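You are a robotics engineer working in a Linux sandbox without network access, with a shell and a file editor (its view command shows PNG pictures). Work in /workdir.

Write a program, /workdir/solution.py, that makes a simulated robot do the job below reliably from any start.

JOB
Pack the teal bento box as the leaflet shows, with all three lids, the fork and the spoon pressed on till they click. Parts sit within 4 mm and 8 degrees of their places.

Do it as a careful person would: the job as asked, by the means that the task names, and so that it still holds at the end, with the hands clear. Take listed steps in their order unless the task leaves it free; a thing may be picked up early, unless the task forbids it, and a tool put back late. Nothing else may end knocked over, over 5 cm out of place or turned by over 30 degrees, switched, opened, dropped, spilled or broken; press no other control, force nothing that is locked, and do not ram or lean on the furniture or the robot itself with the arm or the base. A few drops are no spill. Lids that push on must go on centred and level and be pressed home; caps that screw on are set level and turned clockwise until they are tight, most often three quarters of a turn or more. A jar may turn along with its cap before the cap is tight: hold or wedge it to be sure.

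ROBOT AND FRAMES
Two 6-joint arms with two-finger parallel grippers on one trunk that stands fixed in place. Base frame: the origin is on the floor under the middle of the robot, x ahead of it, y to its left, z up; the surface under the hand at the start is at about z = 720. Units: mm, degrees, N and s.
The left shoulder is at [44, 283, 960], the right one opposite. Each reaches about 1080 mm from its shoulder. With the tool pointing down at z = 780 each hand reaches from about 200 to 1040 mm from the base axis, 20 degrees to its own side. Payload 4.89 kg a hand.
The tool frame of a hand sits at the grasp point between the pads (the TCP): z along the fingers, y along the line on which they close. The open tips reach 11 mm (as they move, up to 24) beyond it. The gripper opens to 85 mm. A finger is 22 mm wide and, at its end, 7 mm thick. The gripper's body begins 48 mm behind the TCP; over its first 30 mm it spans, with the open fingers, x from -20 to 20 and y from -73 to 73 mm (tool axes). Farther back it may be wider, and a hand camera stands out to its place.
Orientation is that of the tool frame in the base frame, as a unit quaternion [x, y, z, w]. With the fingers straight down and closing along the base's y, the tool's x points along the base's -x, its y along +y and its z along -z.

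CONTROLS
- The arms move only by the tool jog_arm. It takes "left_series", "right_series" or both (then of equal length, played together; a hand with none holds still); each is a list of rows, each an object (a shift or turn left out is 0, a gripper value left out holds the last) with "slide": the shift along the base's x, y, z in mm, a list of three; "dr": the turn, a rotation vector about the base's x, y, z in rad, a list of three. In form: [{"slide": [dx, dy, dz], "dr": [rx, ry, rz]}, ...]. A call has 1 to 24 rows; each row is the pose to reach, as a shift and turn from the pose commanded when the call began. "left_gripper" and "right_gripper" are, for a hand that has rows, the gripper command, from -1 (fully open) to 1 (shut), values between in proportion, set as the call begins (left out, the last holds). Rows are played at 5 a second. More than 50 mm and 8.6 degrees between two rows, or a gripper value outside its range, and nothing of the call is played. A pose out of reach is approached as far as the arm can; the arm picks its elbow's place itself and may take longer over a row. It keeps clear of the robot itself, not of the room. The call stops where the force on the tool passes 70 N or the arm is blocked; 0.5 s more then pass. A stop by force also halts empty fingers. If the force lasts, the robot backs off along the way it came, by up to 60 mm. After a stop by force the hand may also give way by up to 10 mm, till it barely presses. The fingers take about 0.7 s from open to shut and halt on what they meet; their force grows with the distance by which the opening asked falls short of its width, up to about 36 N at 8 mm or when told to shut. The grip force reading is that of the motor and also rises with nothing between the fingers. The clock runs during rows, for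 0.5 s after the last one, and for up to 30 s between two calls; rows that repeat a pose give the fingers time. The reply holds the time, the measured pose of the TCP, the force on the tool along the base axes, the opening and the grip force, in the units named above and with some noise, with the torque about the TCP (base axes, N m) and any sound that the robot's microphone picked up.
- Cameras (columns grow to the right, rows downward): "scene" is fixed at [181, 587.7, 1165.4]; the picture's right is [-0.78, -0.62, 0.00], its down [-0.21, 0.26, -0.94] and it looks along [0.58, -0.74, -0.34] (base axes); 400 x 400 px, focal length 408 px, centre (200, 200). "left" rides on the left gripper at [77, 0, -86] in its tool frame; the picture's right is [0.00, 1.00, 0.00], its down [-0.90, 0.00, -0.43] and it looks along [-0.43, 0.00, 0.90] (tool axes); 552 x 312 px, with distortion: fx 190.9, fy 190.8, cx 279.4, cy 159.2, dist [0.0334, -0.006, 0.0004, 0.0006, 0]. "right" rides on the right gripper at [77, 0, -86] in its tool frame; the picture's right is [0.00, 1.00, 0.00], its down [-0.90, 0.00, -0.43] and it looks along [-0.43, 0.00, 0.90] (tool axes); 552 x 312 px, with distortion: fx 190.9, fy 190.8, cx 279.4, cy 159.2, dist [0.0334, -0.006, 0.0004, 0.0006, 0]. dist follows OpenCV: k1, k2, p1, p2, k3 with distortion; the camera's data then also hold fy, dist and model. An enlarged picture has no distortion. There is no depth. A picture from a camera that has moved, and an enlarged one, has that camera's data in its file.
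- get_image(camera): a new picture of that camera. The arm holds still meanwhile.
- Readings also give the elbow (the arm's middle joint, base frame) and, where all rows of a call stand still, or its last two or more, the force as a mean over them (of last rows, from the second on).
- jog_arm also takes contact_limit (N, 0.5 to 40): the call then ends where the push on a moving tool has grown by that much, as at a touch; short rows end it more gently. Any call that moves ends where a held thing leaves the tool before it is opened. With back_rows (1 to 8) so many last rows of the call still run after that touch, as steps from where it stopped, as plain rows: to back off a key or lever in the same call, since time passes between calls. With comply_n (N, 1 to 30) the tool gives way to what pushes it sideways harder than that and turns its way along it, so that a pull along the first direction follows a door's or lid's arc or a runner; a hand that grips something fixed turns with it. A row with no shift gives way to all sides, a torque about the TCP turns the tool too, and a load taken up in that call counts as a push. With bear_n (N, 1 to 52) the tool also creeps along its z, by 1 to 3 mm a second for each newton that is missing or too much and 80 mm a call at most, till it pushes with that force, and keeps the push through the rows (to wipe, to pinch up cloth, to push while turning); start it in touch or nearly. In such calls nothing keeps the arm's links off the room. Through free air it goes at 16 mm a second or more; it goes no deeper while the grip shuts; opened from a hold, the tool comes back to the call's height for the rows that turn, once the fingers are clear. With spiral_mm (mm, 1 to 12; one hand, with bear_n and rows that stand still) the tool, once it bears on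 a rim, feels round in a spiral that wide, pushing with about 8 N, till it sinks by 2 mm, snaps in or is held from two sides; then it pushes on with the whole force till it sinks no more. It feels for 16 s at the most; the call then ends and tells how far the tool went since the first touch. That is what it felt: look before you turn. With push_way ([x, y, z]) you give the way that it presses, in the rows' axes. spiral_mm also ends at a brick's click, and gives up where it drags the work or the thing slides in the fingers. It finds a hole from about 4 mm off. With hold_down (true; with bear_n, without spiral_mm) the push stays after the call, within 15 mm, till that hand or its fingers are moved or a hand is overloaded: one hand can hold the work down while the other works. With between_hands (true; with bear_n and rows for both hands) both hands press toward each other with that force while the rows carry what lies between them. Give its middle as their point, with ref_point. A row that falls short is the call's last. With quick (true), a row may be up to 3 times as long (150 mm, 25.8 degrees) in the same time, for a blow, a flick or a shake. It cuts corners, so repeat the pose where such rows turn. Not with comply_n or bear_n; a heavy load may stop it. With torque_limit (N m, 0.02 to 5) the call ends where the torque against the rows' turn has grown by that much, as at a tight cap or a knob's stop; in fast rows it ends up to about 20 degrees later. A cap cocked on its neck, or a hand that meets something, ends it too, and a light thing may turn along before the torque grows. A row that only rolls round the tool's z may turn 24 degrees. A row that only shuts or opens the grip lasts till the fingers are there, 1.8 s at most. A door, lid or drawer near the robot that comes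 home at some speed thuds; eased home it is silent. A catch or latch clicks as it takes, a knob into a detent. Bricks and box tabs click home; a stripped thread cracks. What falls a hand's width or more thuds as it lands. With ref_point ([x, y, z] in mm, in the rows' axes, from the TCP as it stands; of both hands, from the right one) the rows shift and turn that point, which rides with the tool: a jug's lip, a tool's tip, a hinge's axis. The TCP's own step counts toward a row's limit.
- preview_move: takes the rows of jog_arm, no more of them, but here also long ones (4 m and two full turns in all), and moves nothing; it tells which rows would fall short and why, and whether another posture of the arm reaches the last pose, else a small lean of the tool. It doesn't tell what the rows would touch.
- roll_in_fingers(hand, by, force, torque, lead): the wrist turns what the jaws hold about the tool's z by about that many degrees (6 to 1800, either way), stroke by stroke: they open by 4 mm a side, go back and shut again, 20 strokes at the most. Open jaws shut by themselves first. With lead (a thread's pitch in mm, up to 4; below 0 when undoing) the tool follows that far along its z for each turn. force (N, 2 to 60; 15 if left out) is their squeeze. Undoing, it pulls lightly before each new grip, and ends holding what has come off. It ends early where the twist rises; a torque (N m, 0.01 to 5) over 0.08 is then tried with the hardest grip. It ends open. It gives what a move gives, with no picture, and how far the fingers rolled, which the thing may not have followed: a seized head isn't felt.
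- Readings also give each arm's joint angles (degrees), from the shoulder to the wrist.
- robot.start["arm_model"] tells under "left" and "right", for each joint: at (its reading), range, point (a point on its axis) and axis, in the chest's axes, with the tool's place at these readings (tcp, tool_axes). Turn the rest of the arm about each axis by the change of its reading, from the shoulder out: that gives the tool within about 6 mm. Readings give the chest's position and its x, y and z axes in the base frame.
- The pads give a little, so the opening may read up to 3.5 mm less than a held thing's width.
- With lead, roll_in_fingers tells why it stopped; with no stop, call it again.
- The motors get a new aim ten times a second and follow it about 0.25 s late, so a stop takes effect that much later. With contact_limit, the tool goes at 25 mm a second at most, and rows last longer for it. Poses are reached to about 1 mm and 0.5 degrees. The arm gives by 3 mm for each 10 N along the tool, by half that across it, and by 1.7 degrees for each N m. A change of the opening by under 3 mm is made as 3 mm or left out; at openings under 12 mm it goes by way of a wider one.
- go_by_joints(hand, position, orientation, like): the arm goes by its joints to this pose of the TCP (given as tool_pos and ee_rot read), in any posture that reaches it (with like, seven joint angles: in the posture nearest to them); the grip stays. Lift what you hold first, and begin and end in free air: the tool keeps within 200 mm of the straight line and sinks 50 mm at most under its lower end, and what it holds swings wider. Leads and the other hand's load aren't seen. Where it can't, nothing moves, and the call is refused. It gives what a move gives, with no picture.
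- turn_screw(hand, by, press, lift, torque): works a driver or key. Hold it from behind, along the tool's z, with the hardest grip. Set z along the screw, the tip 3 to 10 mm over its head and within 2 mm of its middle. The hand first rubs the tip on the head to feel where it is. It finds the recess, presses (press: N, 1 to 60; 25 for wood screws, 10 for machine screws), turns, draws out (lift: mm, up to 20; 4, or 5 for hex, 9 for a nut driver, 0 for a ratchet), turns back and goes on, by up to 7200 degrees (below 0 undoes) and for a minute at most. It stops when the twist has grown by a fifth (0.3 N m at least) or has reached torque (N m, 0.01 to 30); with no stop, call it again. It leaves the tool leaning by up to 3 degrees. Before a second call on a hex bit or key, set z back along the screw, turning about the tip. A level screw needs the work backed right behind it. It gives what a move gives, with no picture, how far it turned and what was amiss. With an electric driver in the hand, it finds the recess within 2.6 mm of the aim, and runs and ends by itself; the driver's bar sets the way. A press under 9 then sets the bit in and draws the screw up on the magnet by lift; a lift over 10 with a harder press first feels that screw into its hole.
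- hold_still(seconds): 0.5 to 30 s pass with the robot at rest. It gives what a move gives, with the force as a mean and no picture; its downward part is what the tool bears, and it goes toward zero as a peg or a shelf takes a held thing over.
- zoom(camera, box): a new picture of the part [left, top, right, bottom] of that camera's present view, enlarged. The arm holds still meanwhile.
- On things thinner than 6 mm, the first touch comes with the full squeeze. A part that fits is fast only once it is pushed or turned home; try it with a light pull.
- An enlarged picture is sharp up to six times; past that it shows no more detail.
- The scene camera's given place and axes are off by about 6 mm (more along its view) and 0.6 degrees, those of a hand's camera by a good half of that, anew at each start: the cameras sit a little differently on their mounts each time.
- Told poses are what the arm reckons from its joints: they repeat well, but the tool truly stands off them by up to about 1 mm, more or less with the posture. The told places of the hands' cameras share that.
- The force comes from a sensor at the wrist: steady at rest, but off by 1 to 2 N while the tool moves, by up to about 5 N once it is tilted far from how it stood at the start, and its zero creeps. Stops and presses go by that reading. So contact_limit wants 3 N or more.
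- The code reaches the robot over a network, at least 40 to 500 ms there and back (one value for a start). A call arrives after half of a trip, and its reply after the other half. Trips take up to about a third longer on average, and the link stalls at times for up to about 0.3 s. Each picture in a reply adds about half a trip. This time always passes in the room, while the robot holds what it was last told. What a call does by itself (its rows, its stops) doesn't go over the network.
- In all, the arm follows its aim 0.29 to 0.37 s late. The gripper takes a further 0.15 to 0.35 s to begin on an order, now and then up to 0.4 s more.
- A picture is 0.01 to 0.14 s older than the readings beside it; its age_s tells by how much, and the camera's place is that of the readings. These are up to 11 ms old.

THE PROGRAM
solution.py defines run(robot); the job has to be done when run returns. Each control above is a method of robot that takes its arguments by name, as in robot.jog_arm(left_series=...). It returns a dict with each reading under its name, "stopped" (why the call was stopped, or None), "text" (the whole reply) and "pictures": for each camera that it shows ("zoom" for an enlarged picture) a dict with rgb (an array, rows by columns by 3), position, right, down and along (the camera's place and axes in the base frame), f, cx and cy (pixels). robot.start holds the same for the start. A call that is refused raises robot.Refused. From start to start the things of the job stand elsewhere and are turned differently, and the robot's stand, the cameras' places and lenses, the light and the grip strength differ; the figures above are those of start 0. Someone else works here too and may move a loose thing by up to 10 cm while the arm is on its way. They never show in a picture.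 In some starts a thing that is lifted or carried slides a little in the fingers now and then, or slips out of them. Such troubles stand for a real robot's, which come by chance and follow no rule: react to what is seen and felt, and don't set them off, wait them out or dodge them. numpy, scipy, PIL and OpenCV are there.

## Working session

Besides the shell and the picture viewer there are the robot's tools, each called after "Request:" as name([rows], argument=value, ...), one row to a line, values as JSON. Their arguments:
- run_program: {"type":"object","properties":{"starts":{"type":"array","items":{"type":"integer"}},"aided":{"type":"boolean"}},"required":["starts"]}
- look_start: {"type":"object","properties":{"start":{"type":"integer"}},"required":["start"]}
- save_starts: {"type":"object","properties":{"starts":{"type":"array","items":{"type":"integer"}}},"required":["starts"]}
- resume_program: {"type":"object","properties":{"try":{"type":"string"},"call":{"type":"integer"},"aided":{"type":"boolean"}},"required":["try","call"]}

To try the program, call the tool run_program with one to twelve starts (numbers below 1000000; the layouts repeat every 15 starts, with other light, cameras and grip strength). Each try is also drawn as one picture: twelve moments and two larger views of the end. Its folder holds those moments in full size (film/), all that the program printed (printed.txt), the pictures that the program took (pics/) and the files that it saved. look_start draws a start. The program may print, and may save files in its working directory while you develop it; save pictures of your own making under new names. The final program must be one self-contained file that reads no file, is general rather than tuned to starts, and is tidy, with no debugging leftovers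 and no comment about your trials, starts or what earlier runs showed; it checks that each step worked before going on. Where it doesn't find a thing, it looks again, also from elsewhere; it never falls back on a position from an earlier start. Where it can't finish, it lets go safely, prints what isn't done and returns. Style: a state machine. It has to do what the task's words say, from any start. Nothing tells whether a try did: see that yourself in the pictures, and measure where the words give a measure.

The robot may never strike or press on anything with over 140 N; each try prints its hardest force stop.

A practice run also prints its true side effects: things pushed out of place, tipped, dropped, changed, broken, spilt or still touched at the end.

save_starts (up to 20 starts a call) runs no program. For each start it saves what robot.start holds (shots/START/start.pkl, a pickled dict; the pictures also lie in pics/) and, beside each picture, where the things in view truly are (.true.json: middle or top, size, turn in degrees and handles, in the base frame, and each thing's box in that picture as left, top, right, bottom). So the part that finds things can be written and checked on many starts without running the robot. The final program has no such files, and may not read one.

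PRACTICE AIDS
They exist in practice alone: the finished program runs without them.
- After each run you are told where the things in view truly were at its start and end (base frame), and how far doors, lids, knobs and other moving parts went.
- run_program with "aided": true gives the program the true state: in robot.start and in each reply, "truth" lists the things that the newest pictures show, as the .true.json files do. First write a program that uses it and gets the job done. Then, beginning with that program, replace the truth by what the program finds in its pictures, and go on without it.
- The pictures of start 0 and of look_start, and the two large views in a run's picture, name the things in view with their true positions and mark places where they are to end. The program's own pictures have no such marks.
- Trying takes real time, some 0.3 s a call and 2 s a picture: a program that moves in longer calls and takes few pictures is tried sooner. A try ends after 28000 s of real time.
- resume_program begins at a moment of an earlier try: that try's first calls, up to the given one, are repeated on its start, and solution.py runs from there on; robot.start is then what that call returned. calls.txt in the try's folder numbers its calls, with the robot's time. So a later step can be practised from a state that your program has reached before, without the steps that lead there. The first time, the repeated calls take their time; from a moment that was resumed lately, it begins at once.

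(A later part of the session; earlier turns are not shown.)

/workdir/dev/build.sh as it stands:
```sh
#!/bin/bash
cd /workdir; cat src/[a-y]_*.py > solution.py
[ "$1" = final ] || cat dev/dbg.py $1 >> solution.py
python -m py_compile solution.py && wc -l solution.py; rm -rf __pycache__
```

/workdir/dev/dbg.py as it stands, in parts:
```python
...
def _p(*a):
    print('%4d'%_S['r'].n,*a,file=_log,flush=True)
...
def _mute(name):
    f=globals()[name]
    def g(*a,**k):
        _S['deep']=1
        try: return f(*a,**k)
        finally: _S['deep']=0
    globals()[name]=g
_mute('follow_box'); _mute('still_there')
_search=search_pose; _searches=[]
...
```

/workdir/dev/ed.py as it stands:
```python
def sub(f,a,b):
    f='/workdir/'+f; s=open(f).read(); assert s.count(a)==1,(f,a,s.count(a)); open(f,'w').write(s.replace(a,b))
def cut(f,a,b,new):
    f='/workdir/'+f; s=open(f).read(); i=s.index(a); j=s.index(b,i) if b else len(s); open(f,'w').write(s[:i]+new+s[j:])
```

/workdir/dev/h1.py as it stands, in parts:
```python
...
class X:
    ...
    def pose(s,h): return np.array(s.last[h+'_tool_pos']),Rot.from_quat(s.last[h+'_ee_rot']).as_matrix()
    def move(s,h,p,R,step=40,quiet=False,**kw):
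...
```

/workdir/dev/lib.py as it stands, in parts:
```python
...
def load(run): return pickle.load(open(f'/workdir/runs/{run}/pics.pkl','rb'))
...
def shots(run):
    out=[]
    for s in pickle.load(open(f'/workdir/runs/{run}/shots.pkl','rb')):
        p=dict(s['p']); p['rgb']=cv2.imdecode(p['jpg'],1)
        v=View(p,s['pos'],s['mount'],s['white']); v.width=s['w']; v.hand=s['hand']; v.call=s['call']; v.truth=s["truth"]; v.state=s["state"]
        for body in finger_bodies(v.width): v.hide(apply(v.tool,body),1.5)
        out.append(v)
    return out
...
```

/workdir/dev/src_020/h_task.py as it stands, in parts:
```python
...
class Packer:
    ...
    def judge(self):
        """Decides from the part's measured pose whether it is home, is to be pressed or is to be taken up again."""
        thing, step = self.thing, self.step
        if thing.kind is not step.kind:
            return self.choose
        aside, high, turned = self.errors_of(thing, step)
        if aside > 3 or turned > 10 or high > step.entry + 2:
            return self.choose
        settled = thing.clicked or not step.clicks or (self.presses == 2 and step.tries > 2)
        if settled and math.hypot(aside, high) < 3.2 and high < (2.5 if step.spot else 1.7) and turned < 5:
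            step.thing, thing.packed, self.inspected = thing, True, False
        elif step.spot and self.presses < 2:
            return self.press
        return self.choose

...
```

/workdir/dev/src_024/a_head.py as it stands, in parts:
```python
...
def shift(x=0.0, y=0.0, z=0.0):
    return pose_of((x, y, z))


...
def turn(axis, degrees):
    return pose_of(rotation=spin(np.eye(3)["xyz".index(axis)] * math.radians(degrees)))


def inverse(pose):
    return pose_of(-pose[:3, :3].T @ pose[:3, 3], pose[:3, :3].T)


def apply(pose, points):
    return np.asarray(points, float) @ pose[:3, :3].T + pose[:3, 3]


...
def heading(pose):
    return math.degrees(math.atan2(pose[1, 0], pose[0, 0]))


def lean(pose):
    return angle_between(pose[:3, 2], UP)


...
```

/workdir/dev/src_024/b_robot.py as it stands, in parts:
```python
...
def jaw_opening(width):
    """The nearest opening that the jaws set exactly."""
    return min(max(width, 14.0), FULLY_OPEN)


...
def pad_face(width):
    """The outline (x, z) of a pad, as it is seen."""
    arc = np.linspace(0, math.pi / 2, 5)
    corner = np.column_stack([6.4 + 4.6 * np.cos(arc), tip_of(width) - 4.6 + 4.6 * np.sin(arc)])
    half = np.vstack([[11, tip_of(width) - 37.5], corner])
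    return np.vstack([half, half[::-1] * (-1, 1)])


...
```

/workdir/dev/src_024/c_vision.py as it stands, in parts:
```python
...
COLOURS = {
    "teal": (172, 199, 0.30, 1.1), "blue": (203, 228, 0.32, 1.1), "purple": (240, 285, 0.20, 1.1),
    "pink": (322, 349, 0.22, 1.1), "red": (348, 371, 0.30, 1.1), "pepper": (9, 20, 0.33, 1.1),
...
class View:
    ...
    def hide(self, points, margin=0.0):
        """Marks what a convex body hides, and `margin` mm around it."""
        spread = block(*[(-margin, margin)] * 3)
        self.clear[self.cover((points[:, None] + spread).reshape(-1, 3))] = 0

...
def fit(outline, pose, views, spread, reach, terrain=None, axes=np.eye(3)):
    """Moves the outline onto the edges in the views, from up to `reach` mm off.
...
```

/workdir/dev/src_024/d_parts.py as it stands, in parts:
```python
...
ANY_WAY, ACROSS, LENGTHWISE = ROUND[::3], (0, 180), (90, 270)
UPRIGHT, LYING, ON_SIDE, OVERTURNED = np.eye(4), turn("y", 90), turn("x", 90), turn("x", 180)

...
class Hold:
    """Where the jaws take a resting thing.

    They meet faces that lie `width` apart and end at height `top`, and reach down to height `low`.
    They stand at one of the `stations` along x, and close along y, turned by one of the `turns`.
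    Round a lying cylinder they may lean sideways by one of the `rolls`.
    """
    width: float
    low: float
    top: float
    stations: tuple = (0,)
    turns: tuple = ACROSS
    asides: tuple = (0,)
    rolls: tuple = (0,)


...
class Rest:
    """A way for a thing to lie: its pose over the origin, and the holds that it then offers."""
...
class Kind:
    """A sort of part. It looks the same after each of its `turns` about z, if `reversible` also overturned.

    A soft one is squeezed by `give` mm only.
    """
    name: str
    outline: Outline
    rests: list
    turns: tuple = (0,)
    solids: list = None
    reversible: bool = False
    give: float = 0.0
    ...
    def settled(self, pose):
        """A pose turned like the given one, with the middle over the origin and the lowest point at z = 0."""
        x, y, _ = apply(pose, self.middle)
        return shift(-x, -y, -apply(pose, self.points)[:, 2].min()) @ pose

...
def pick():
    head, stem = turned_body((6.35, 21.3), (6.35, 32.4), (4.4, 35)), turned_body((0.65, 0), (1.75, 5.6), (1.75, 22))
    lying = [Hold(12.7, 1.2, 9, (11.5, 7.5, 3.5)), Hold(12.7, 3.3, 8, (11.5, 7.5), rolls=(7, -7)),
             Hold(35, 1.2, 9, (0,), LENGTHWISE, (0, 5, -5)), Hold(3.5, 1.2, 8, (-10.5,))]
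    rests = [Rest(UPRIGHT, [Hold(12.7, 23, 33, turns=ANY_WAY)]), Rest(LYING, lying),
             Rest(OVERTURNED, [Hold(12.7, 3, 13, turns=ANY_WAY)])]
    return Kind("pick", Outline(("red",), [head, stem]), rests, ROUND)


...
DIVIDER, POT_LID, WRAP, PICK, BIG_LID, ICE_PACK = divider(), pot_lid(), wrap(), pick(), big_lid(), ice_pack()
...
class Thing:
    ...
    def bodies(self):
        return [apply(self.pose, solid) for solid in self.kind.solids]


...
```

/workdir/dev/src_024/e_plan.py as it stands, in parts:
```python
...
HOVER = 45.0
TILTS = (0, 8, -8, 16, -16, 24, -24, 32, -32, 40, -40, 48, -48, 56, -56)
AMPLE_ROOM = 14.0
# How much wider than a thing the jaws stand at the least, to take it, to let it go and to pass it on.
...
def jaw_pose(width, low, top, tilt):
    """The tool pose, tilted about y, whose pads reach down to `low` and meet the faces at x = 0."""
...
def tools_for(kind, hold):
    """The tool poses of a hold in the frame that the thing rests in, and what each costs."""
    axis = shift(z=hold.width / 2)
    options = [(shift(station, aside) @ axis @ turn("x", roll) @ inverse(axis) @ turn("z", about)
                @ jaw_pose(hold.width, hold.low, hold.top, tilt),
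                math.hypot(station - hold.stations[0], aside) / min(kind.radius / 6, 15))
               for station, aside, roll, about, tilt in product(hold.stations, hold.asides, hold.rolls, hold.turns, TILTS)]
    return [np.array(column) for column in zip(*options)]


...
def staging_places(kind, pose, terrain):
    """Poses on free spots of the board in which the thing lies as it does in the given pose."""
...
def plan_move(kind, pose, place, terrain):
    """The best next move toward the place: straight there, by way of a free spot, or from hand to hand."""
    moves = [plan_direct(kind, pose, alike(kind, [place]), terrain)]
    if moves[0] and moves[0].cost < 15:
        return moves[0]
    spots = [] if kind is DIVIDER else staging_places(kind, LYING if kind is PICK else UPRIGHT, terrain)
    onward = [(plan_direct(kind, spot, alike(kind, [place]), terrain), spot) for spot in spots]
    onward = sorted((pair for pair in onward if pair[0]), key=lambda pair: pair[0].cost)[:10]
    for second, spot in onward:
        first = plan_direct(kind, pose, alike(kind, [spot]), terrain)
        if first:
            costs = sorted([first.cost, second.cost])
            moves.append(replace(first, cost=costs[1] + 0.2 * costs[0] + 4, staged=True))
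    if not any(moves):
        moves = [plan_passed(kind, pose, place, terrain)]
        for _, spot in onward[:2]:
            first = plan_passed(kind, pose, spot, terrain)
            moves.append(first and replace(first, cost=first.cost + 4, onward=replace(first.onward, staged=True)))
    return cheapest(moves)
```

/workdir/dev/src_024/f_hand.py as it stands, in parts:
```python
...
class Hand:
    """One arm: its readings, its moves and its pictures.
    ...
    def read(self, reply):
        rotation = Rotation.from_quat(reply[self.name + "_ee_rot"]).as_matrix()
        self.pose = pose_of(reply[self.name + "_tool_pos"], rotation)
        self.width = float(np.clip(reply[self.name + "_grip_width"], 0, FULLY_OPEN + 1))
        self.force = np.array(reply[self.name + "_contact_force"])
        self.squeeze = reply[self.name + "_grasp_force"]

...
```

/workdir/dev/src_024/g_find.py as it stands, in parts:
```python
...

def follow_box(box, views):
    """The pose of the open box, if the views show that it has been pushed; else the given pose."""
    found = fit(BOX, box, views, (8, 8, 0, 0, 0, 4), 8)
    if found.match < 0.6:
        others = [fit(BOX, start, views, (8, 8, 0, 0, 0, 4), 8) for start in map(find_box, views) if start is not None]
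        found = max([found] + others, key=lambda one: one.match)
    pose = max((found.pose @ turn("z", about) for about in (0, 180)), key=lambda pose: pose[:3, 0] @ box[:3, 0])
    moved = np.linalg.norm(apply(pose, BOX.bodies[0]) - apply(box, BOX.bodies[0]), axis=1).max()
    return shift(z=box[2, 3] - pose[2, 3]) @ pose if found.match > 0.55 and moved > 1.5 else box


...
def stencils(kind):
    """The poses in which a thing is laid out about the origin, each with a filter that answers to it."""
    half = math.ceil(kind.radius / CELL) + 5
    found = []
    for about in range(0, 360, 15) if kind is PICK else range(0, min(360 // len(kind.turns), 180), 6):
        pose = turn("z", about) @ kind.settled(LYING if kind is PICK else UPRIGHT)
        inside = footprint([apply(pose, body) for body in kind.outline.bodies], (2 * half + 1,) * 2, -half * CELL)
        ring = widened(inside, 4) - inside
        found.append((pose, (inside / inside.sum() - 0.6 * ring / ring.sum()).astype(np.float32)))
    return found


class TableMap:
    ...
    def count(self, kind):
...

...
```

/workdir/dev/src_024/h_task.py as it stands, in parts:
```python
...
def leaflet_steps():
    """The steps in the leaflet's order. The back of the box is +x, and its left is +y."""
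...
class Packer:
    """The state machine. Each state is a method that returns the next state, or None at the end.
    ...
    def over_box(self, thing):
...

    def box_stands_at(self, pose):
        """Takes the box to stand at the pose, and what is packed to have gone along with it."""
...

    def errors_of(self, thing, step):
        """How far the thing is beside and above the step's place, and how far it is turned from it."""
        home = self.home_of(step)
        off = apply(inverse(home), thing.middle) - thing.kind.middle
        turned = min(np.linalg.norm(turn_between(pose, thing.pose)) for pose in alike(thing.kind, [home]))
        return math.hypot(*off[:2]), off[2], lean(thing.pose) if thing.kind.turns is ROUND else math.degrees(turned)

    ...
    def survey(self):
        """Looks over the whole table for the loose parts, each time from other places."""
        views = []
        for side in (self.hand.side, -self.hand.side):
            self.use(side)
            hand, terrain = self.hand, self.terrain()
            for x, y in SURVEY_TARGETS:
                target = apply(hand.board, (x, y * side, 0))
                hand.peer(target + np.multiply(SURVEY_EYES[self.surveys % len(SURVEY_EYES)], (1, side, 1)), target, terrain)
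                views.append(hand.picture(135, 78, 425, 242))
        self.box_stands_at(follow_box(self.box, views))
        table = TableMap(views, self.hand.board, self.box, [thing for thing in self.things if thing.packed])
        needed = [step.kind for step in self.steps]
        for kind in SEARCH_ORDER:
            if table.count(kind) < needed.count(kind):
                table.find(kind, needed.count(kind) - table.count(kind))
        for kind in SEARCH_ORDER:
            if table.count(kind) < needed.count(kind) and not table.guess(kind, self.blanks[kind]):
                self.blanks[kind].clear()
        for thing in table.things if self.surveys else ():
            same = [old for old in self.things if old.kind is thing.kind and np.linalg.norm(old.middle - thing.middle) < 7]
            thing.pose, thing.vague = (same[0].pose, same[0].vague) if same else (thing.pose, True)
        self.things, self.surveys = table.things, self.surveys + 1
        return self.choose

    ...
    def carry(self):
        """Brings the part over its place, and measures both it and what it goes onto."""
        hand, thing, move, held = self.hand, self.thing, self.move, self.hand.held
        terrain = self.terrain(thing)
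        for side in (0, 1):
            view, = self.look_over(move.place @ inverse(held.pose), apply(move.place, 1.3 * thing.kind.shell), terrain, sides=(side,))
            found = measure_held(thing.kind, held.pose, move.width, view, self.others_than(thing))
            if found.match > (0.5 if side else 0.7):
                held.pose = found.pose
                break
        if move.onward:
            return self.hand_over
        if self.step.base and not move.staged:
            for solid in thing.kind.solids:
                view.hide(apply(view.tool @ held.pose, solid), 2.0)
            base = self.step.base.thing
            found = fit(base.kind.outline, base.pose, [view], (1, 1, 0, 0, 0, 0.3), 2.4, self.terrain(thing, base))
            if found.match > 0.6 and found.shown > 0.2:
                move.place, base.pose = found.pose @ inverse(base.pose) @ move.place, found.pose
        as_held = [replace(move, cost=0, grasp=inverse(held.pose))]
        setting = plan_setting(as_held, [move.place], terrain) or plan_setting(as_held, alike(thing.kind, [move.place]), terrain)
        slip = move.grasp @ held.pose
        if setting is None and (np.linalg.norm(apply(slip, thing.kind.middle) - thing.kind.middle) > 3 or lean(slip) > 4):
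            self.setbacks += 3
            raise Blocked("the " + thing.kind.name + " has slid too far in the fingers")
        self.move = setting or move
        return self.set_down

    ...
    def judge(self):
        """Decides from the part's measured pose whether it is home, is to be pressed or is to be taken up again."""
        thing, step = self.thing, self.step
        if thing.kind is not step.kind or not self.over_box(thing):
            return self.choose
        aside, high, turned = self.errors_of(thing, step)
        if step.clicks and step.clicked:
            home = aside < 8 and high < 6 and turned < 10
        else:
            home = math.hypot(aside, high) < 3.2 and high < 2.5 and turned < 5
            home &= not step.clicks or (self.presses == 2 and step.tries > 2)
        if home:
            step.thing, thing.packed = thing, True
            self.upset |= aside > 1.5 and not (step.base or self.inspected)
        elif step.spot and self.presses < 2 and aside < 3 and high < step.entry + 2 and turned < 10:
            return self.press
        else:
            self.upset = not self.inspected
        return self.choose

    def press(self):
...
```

```bash
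cd /workdir; python - <<'E'
import sys; sys.path.insert(0,'/workdir/dev')
from lib import *
face=pad_face(35).astype(np.float32)
for aside in (0,2,3,4,5,-2,-3,-4,-5):
    row=[]
    for tilt in (0,8,16,24,32,40,48,56):
        p=apply(inverse(shift(aside)@jaw_pose(35,1.2,9,tilt)),(0,0,6.35))
        row.append(cv2.pointPolygonTest(face,(float(p[0]),float(p[2])),True))
    print(aside,np.array(row).round(1))
E
grep -h "pick try" runs/02[34]_*/log.txt | awk '{for(i=1;i<=NF;i++) if($i=="w") print $(i+1)}' | sort | uniq -c; grep -h "pick try.* w 35" runs/02[34]_*/log.txt | cut -c1-120
```

```text
0 [5.1 3.8 2.8 2.8 3.  3.2 3.1 3.1]
2 [5.1 3.5 2.3 1.9 1.9 2.1 2.4 2.8]
3 [5.1 3.3 2.  1.5 1.4 1.4 1.7 2.1]
4 [5.1 3.2 1.7 1.1 0.9 0.8 0.9 1.3]
5 [5.1 3.1 1.5 0.7 0.3 0.2 0.2 0.4]
-2 [5.1 4.  3.4 3.5 3.1 2.4 2.1 2. ]
-3 [5.1 4.2 3.7 3.4 2.3 1.7 1.4 1.4]
-4 [5.1 4.3 3.9 2.7 1.5 0.9 0.7 0.9]
-5 [5.1 4.5 3.8 1.9 0.7 0.2 0.1 0.3]
     65 12.7
      1 3.5
     15 35
 364 ===== front wrap's pick try 4 R cost 17.3 staged  w 35 room 8.9 tilt 0 2 [632.1 -52.6 735.3]
 283 ===== front wrap's pick try 1 L cost 20.1 staged  w 35 room 3.9 tilt 32 2 [585.2 180.  726. ]
 304 ===== front wrap's pick try 1 L cost 17.3 staged  w 35 room 7.5 tilt 0 0 [728.2  54.  735.7]
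 330 ===== front wrap's pick try 1 R cost 20.5 staged  w 35 room 2.3 tilt 0 0 [ 780.9 -109.8  735. ]
 359 ===== front wrap's pick try 1 R cost 20.1 staged  w 35 room 6.8 tilt 8 2 [ 919.5 -320.   736.5]
 302 ===== front wrap's pick try 1 R cost 21.3 staged  w 35 room 7.5 tilt 16 1 [ 918.2 -320.6  735.2]
 378 ===== front wrap's pick try 5 R cost 17.8 staged  w 35 room 10.3 tilt 8 3 [ 912.3 -320.7  734.4]
 294 ===== front wrap's pick try 1 R cost 21.2 staged  w 35 room 5.3 tilt 16 1 [ 776.6 -164.7  736.6]
 346 ===== front wrap's pick try 3 R cost 20.6 staged  w 35 room 6.8 tilt 16 1 [ 773.  -163.3  734.5]
 333 ===== front wrap's pick try 1 R cost 21.3 staged  w 35 room 5.1 tilt 16 1 [ 776.2 -164.3  736.4]
 384 ===== front wrap's pick try 3 R cost 19.1 staged  w 35 room 6.5 tilt 16 1 [ 773.4 -165.3  734.7]
 346 ===== front wrap's pick try 1 L cost 18.0 staged  w 35 room 14.0 tilt 8 2 [696.8  56.5 734. ]
 310 ===== front wrap's pick try 3 L cost 17.8 staged  w 35 room 8.5 tilt 8 1 [ 694.4 -130.1  734.8]
 356 ===== front wrap's pick try 1 L cost 26.9 staged  w 35 room 1.8 tilt 8 2 [906.1  41.2 735. ]
 298 ===== front wrap's pick try 1 L cost 25.0 staged  w 35 room 2.4 tilt 8 2 [906.   39.4 736.7]
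```

```bash
cd /workdir; python - <<'E'
import sys; sys.path.insert(0,'/workdir/dev')
from ed import *
sub('src/c_vision.py','"teal": (172, 199, 0.30, 1.1), "blue": (203, 228, 0.32, 1.1)','"teal": (172, 196, 0.30, 1.1), "blue": (194, 228, 0.32, 1.1)')
# holds
sub('src/e_plan.py','TILTS = (0, 8, -8, 16, -16, 24, -24, 32, -32, 40, -40, 48, -48, 56, -56)\n','')
sub('src/d_parts.py','''UPRIGHT, LYING, ON_SIDE''','''TILTS = (0, 8, -8, 16, -16, 24, -24, 32, -32, 40, -40, 48, -48, 56, -56)
UPRIGHT, LYING, ON_SIDE''')
sub('src/d_parts.py','''    They stand at one of the `stations` along x, and close along y, turned by one of the `turns`.
    Round a lying cylinder they may lean sideways by one of the `rolls`.
''','''    They stand at one of the `stations` along x and `asides` along y, and close along y, turned by one
    of the `turns`. They lean by one of the `tilts`, round a lying cylinder also sideways by the `rolls`.
''')
sub('src/d_parts.py','''    rolls: tuple = (0,)
''','''    tilts: tuple = TILTS
    rolls: tuple = (0,)
''')
sub('src/e_plan.py','''for station, aside, roll, about, tilt in product(hold.stations, hold.asides, hold.rolls, hold.turns, TILTS)]''',
'''for station, aside, roll, about, tilt in product(hold.stations, hold.asides, hold.rolls, hold.turns, hold.tilts)]''')
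sub('src/d_parts.py','''             Hold(35, 1.2, 9, (0,), LENGTHWISE, (0, 5, -5)), Hold(3.5, 1.2, 8, (-10.5,))]
    rests = [Rest(UPRIGHT, [Hold(12.7, 23, 33, turns=ANY_WAY)]), Rest(LYING, lying),
''','''             Hold(35, 1.2, 9, turns=LENGTHWISE), Hold(35, 1.2, 9, (0,), LENGTHWISE, (3, -3, 5, -5), TILTS[:3]),
             Hold(3.5, 1.2, 8, (-10.5,))]
    rests = [Rest(LYING, lying), Rest(UPRIGHT, [Hold(12.7, 23, 33, turns=ANY_WAY)]),
''')
sub('src/d_parts.py','''    A soft one is squeezed by `give` mm only.''','''    The first of its `rests` is how it is laid out. A soft one is squeezed by `give` mm only.''')
sub('src/e_plan.py','staging_places(kind, LYING if kind is PICK else UPRIGHT, terrain)','staging_places(kind, kind.rests[0].pose, terrain)')
sub('src/g_find.py','kind.settled(LYING if kind is PICK else UPRIGHT)','kind.rests[0].pose')
# carry
sub('src/h_task.py','''            for solid in thing.kind.solids:
                view.hide(apply(view.tool @ held.pose, solid), 2.0)
            base = self.step.base.thing
''','''            for solid in thing.kind.solids:
                view.hide(apply(view.tool @ held.pose, solid), 2.0)
            for rider in (step.thing for step in self.steps if step.thing and step.base is self.step.base):
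                view.hide(np.vstack(rider.bodies()), 4.5)
            base = self.step.base.thing
''')
sub('src/h_task.py','- thing.kind.middle) > 3 or lean(slip) > 4):','- thing.kind.middle) > 6 or lean(slip) > 8):')
E
cat > /tmp/a.py <<'E'
import sys; sys.path.insert(0,'/workdir/dev')
from lib import *
for d in sorted(glob.glob('/workdir/runs/024_*')):
    run=d.split('/')[-1]; V=shots(run); F=pickle.load(open(d+'/fits.pkl','rb')); S=pickle.load(open(d+'/states.pkl','rb'))
    out=[]
    last=[f for f in F if f['kind']=='BIG_LID' and f['state']=='inspect'][-1]['pose']
    for i,f in enumerate(F):
        if f['state']=='carry' and f['kind']=='BIG_LID' and f['step'] in('fork','spoon'):
            v=copy(V[f['views'][0]]); v.clear=v.clear.copy(); h=F[i-1]
            st=[s for s in S if s['shot']<=f['views'][0]][-1]
            for b in globals()[h['kind']].solids: v.hide(apply(h['pose'],b),2)
            for k,p,_,pk in st['things']:
                if pk and k in('ICE_PACK','FORK'): v.hide(apply(p,globals()[k].points),4.5)
            r=fit(BIG_LID.outline,f['start'],[v],(1,1,0,0,0,.3),2.4)
            out.append('%s m%.2f sh%.2f d%s'%(f['step'][0],r.match,r.shown,(r.pose-f['start'])[:2,3].round(1)))
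    ice=[f for f in F if f['kind']=='ICE_PACK' and f['state']=='check'][0]
    r=fit(ICE_PACK.outline,ice['start'],[V[n] for n in ice['views']],(8,8,4,0,0,10),8)
    print(run[9:],*out[:3],'| ice m%.2f'%r.match,(r.pose-ice['start'])[:3,3].round(1))
E
python /tmp/a.py
```

```text
111 f m1.00 sh0.12 d[-0.1 -0. ] s m0.78 sh0.10 d[0.6 0. ] | ice m0.88 [ 0.4 -0.4  0.1]
126 f m1.00 sh0.12 d[0.5 0. ] f m1.00 sh0.12 d[0.6 0. ] f m0.87 sh0.12 d[0.1 0. ] | ice m0.74 [0.1 1.  0.2]
152 f m1.00 sh0.12 d[ 0.2 -0. ] s m1.00 sh0.07 d[0.6 0.1] | ice m1.00 [ 0.1 -0.5  0.7]
167 f m0.95 sh0.13 d[0. 0.] s m1.00 sh0.07 d[0.4 0. ] | ice m0.89 [ 0.1 -1.8  1.3]
37 f m0.85 sh0.14 d[-0.1 -0. ] s m1.00 sh0.11 d[ 0.4 -0.2] | ice m0.89 [0.1 0.3 0.1]
39 f m0.92 sh0.12 d[-0.2  0. ] s m1.00 sh0.07 d[ 0.2 -0. ] | ice m0.77 [ 0.4  0.3 -0.6]
40 f m1.00 sh0.12 d[ 0. -0.] s m1.00 sh0.06 d[ 0.6 -0. ] | ice m1.00 [0.1 0.1 0.5]
41 f m1.00 sh0.14 d[-0.4  0. ] s m1.00 sh0.07 d[ 0.4 -0. ] | ice m0.88 [ 0.3  0.7 -0. ]
42 f m1.00 sh0.13 d[0.4 0. ] s m1.00 sh0.07 d[ 0.3 -0. ] | ice m0.99 [ 0.1 -0.2  0.5]
44 f m1.00 sh0.11 d[0.1 0. ] s m0.87 sh0.08 d[-0. -0.] | ice m1.00 [-0.9  0.7  0.2]
54 f m0.92 sh0.11 d[-0.3 -0. ] s m0.71 sh0.07 d[0.3 0. ] s m0.72 sh0.06 d[ 1.8 -0. ] | ice m0.73 [ 0.4  0.6 -0.6]
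59 f m0.94 sh0.12 d[0.3 0. ] s m1.00 sh0.08 d[0.2 0.1] | ice m0.98 [-0.1  0.5  0.1]
```

```bash
cd /workdir; python - <<'E'
import sys; sys.path.insert(0,'/workdir/dev')
from ed import *
sub('src/h_task.py','''        if self.step.base and not move.staged:
            for solid in thing.kind.solids:
                view.hide(apply(view.tool @ held.pose, solid), 2.0)
            for rider in (step.thing for step in self.steps if step.thing and step.base is self.step.base):
                view.hide(np.vstack(rider.bodies()), 4.5)
            base = self.step.base.thing
''','''        base = self.step.base and self.step.base.thing
        if base and base.kind is not BIG_LID and not move.staged:
            for solid in thing.kind.solids:
                view.hide(apply(view.tool @ held.pose, solid), 2.0)
''')
sub('src/h_task.py','''    def errors_of(self, thing, step):''','''    def follow_box(self, views):
        """Finds out whether the box has been pushed, and returns the change. Once it is shut, its lid tells."""
        lid = next((thing for thing in self.things if thing.packed and thing.kind is BIG_LID), None)
        if lid is None:
            return self.box_stands_at(measure_box(self.box, views))
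        found = fit(BIG_LID.outline, lid.pose, views, (8, 8, 0, 0, 0, 4), 8)
        return self.box_stands_at(found.pose @ inverse(lid.pose) @ self.box if found.match > 0.55 else self.box)

    def errors_of(self, thing, step):''')
s=open('/workdir/src/h_task.py').read()
assert s.count('self.box_stands_at(follow_box(self.box, views))')==3
open('/workdir/src/h_task.py','w').write(s.replace('self.box_stands_at(follow_box(self.box, views))','self.follow_box(views)'))
sub('src/g_find.py','def follow_box(box, views):','def measure_box(box, views):')
sub('dev/dbg.py',"_mute('follow_box')","_mute('measure_box')")
sub('src/h_task.py','''        if thing.kind is not step.kind or not self.over_box(thing):
            return self.choose
        aside, high, turned = self.errors_of(thing, step)
''','''        if thing.kind is not step.kind:
            return self.choose
        aside, high, turned = self.errors_of(thing, step)
        if thing.kind is BIG_LID and step.clicked and abs(high) < 3.5 and lean(thing.pose) < 3:
            x, y, _ = thing.pose[:3, 3]
            self.box_stands_at(shift(x, y, self.box[2, 3]) @ turn("z", heading(thing.pose @ inverse(step.offset))))
            aside = turned = 0
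''')
sub('src/h_task.py','''            home = aside < 8 and high < 6 and turned < 10''','''            home = aside < 8 and abs(high) < 6 and turned < 10''')
sub('src/h_task.py','self.presses == 2 and step.tries > 2','self.presses == 2 and step.tries > 4')
sub('src/h_task.py','aside < 3 and high < step.entry + 2 and turned < 10','aside < 3 and -4 < high < step.entry + 2 and turned < 10')
sub('src/h_task.py','''        else:
            self.upset = not self.inspected
        return self.choose''','''        elif self.over_box(thing):
            self.upset = not self.inspected
        return self.choose''')
E
grep -n "def judge" -A26 src/h_task.py
```

```text
404:    def judge(self):
405-        """Decides from the part's measured pose whether it is home, is to be pressed or is to be taken up again."""
406-        thing, step = self.thing, self.step
407-        if thing.kind is not step.kind:
408-            return self.choose
409-        aside, high, turned = self.errors_of(thing, step)
410-        if thing.kind is BIG_LID and step.clicked and abs(high) < 3.5 and lean(thing.pose) < 3:
411-            x, y, _ = thing.pose[:3, 3]
412-            self.box_stands_at(shift(x, y, self.box[2, 3]) @ turn("z", heading(thing.pose @ inverse(step.offset))))
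413-            aside = turned = 0
414-        if step.clicks and step.clicked:
415-            home = aside < 8 and abs(high) < 6 and turned < 10
416-        else:
417-            home = math.hypot(aside, high) < 3.2 and high < 2.5 and turned < 5
418-            home &= not step.clicks or (self.presses == 2 and step.tries > 4)
419-        if home:
420-            step.thing, thing.packed = thing, True
421-            self.upset |= aside > 1.5 and not (step.base or self.inspected)
422-        elif step.spot and self.presses < 2 and aside < 3 and -4 < high < step.entry + 2 and turned < 10:
423-            return self.press
424-        elif self.over_box(thing):
425-            self.upset = not self.inspected
426-        return self.choose
427-
428-    def press(self):
429-        """Presses the part home with the shut fingers."""
430-        thing, step = self.thing, self.step
```

```bash
cd /workdir; python - <<'E'
import sys; sys.path.insert(0,'/workdir/dev')
from ed import *
sub('src/h_task.py','and abs(high) < 3.5 and lean(thing.pose) < 3:','and abs(high) < 3.5 and turned < 45 and lean(thing.pose) < 3:')
E
head -1 runs/024_start37/log.txt; python dev/audit.py 024 | cut -c1-330; python dev/audit.py 023 | cut -c1-330
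```

```text
   0 /workdir/runs/024_start37
111 501 snaps 11111  sv2 ex1 in5 ho0 mr1 pa0 {"pepper pot's lid": 2, "tofu pot's lid": 2} 214:pot lid miss
126 626 snaps 11111  sv3 ex4 in6 ho0 mr1 pa0 {"tofu pot's lid": 2, "front wrap's pick": 3, 'fork': 3} 311:fingers did not close on pick | 556:judged big lid [2.0, -2.5, 0.1]
152 573 snaps 11111  sv5 ex4 in5 ho0 mr0 pa0 {'carrot cup': 2, "front wrap's pick": 5} 302:fingers did not close on pick | 351:DROP | 391:DROP
167 536 snaps 11111  sv2 ex2 in4 ho0 mr0 pa1 {"tofu pot's lid": 2, "back wrap's pick": 3, "front wrap's pick": 3} 261:pick has slid too far in fingers | 265:pick has slid too far in fingers | 269:pick has slid too far in fingers | 342:fingers did not close on pick
37 503 snaps 11111  sv2 ex3 in2 ho0 mr0 pa0 {'tofu pot': 2, 'carrot cup': 2} 435:judged ice pack [3.1, 0.0, 0.0]
39 606 snaps 11111  sv4 ex4 in6 ho0 mr0 pa0 {"pepper pot's lid": 3, 'carrot cup': 2, 'big lid': 2, 'ice pack': 2} 232:DROP | 437:big lid miss | 490:DROP
40 504 snaps 11111  sv3 ex2 in4 ho0 mr0 pa0 {'big lid': 2, 'ice pack': 2} 317:DROP | 382:DROP
41 458 snaps 11111  sv1 ex0 in3 ho0 mr0 pa0 {'tofu pot': 2} 
42 449 snaps 11111  sv2 ex1 in2 ho0 mr1 pa0  
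44 500 snaps 11111  sv3 ex2 in4 ho0 mr0 pa0 {'pepper pot': 2, 'back wrap': 2} 250:DROP | 297:DROP
54 529 snaps 11111  sv1 ex0 in3 ho0 mr0 pa0 {"pepper pot's lid": 2, 'big lid': 2} 429:spoon miss | 448:spoon miss | 467:spoon miss | 486:spoon miss | 519:judged spoon [2.7, 1.6, 0.2]
59 442 snaps 11111  sv2 ex1 in2 ho0 mr0 pa0 {'tofu pot': 2, "tofu pot's lid": 2} 
22 538 snaps 11111  sv3 ex3 in3 ho0 mr0 pa0 {'pepper pot': 2, 'tofu pot': 2, 'big lid': 2} 101:DROP
23 507 snaps 11111  sv3 ex2 in3 ho0 mr2 pa0 {'broccoli cup': 2} 208:DROP
25 109 snaps 00000  sv1 ex0 in0 ho0 mr0 pa0  62:divider miss | 71:divider miss | 80:divider miss | 89:divider miss | 98:divider miss | 107:divider miss
26 515 snaps 11111  sv1 ex0 in5 ho0 mr0 pa0 {'spoon': 2} 65:divider miss | 106:divider miss | 507:judged spoon [2.6, 0.0, 0.0]
27 259 snaps 11000  sv1 ex0 in0 ho0 mr0 pa0  227:wrap met something on its way do | 233:wrap met something on its way do | 239:wrap met something on its way do | 245:wrap met something on its way do | 251:wrap met something on its way do | 257:wrap met something on its way do
28 426 snaps 11111  sv1 ex0 in2 ho0 mr0 pa0 {'tofu pot': 2} 
29 489 snaps 11000  sv6 ex5 in3 ho0 mr3 pa0 {'carrot cup': 2, 'broccoli cup': 2} 164:pot lid miss | 171:pot lid miss | 178:pot lid miss | 216:DROP | 277:DROP
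30 458 snaps 11111  sv2 ex1 in2 ho0 mr0 pa0 {'tofu pot': 2, 'back wrap': 2, 'ice pack': 2} 
31 446 snaps 11111  sv1 ex0 in2 ho0 mr0 pa0 {'tofu pot': 3} 
33 455 snaps 11111  sv2 ex1 in3 ho0 mr0 pa0 {'front wrap': 2} 243:DROP
34 455 snaps 11111  sv1 ex0 in3 ho0 mr0 pa0  82:divider miss | 97:judged divider [3.2, -0.0, 0.1]
35 481 snaps 11111  sv1 ex0 in2 ho0 mr0 pa0 {'pepper pot': 2, 'tofu pot': 2, "tofu pot's lid": 2} 
```

```bash
cd /workdir; cat > dev/x_drop.py <<'E'
# ---- injected drops (development only) ----
import os as _os
_rng=np.random.default_rng(int(_os.getcwd().split('start')[-1]) if 'start' in _os.getcwd() else 0)
_P_DROP=0.4
_plan={s.name:(_rng.uniform(0.15,1.0) if _rng.random()<_P_DROP else None) for s in leaflet_steps()}
_carry=Packer.carry; _play=Hand.play
def _dcarry(self):
    if _plan.get(self.step.name) and self.thing.kind is self.step.kind and not self.move.staged: _S['drop']=_plan.pop(self.step.name)
    return _carry(self)
_dcarry.__name__='carry'; Packer.carry=_dcarry
def _dplay(self,poses,opening=None,**o):
    f=_S.pop('drop',None)
    if f is None or not self.held: return _play(self,poses,opening,**o)
    k=max(1,min(int(round(f*len(poses))),len(poses)-1)); w=self.width
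    _play(self,poses[:k]); z=apply(self.pose@self.held.pose,self.held.kind.middle)
    _p('  INJECT',self.held.kind.name,'f %.2f'%f,z,'box',apply(inverse(_S['packer'].box),z))
    _play(self,(poses[k:k+3]+[poses[-1]]*0)+[poses[min(k+2,len(poses)-1)]]*2,jaw_opening(w+12))
    return 'injected: the held thing left the tool'
Hand.play=_dplay
def _stop(self,name):
    return self.troubles>=25 or (self.step is not None and self.step.tries>=10) or self.robot.n>1300
_S['stop']=_stop
E
python dev/t1.py 0 6 8 2>&1 | tail -12 | cut -c1-200; dev/build.sh dev/x_drop.py
```

```text
0 [ 797. -180.] 43s divid:R5/24/14.0 divid:L4/16/14.0 peppe:R7/16/4.2 tofu :L11/16/2.3 pot l:R9/0/2.3 pot l:R10/0/2.3 carro:R5/0/4.2 brocc:R6/0/4.2 wrap:R4/0/6.6 wrap:R4/0/6.6 pick:L20s/0/14.0 pick:R2
6 [ 897. -180.] 29s divid:R13/32/11.2 divid:L9/32/14.0 peppe:R5/0/4.7 tofu :R5/0/4.7 pot l:R9/0/2.3 pot l:L16s/32/14.0 carro:R7/8/3.4 brocc:R9/16/2.9 wrap:R6/8/6.1 wrap:R5/8/6.1 pick:R16/34/14.0 pick:
8 [797. -30.] 39s divid:L3/0/14.0 divid:L3/8/14.0 peppe:R5/0/4.7 tofu :L7/16/4.2 pot l:R9/0/2.3 pot l:L8/0/2.3 carro:L6/0/4.2 brocc:L5/0/4.2 wrap:L4/0/6.6 wrap:L4/0/6.4 pick:R16/34/14.0 pick:L21s/0/14
2156 solution.py
```

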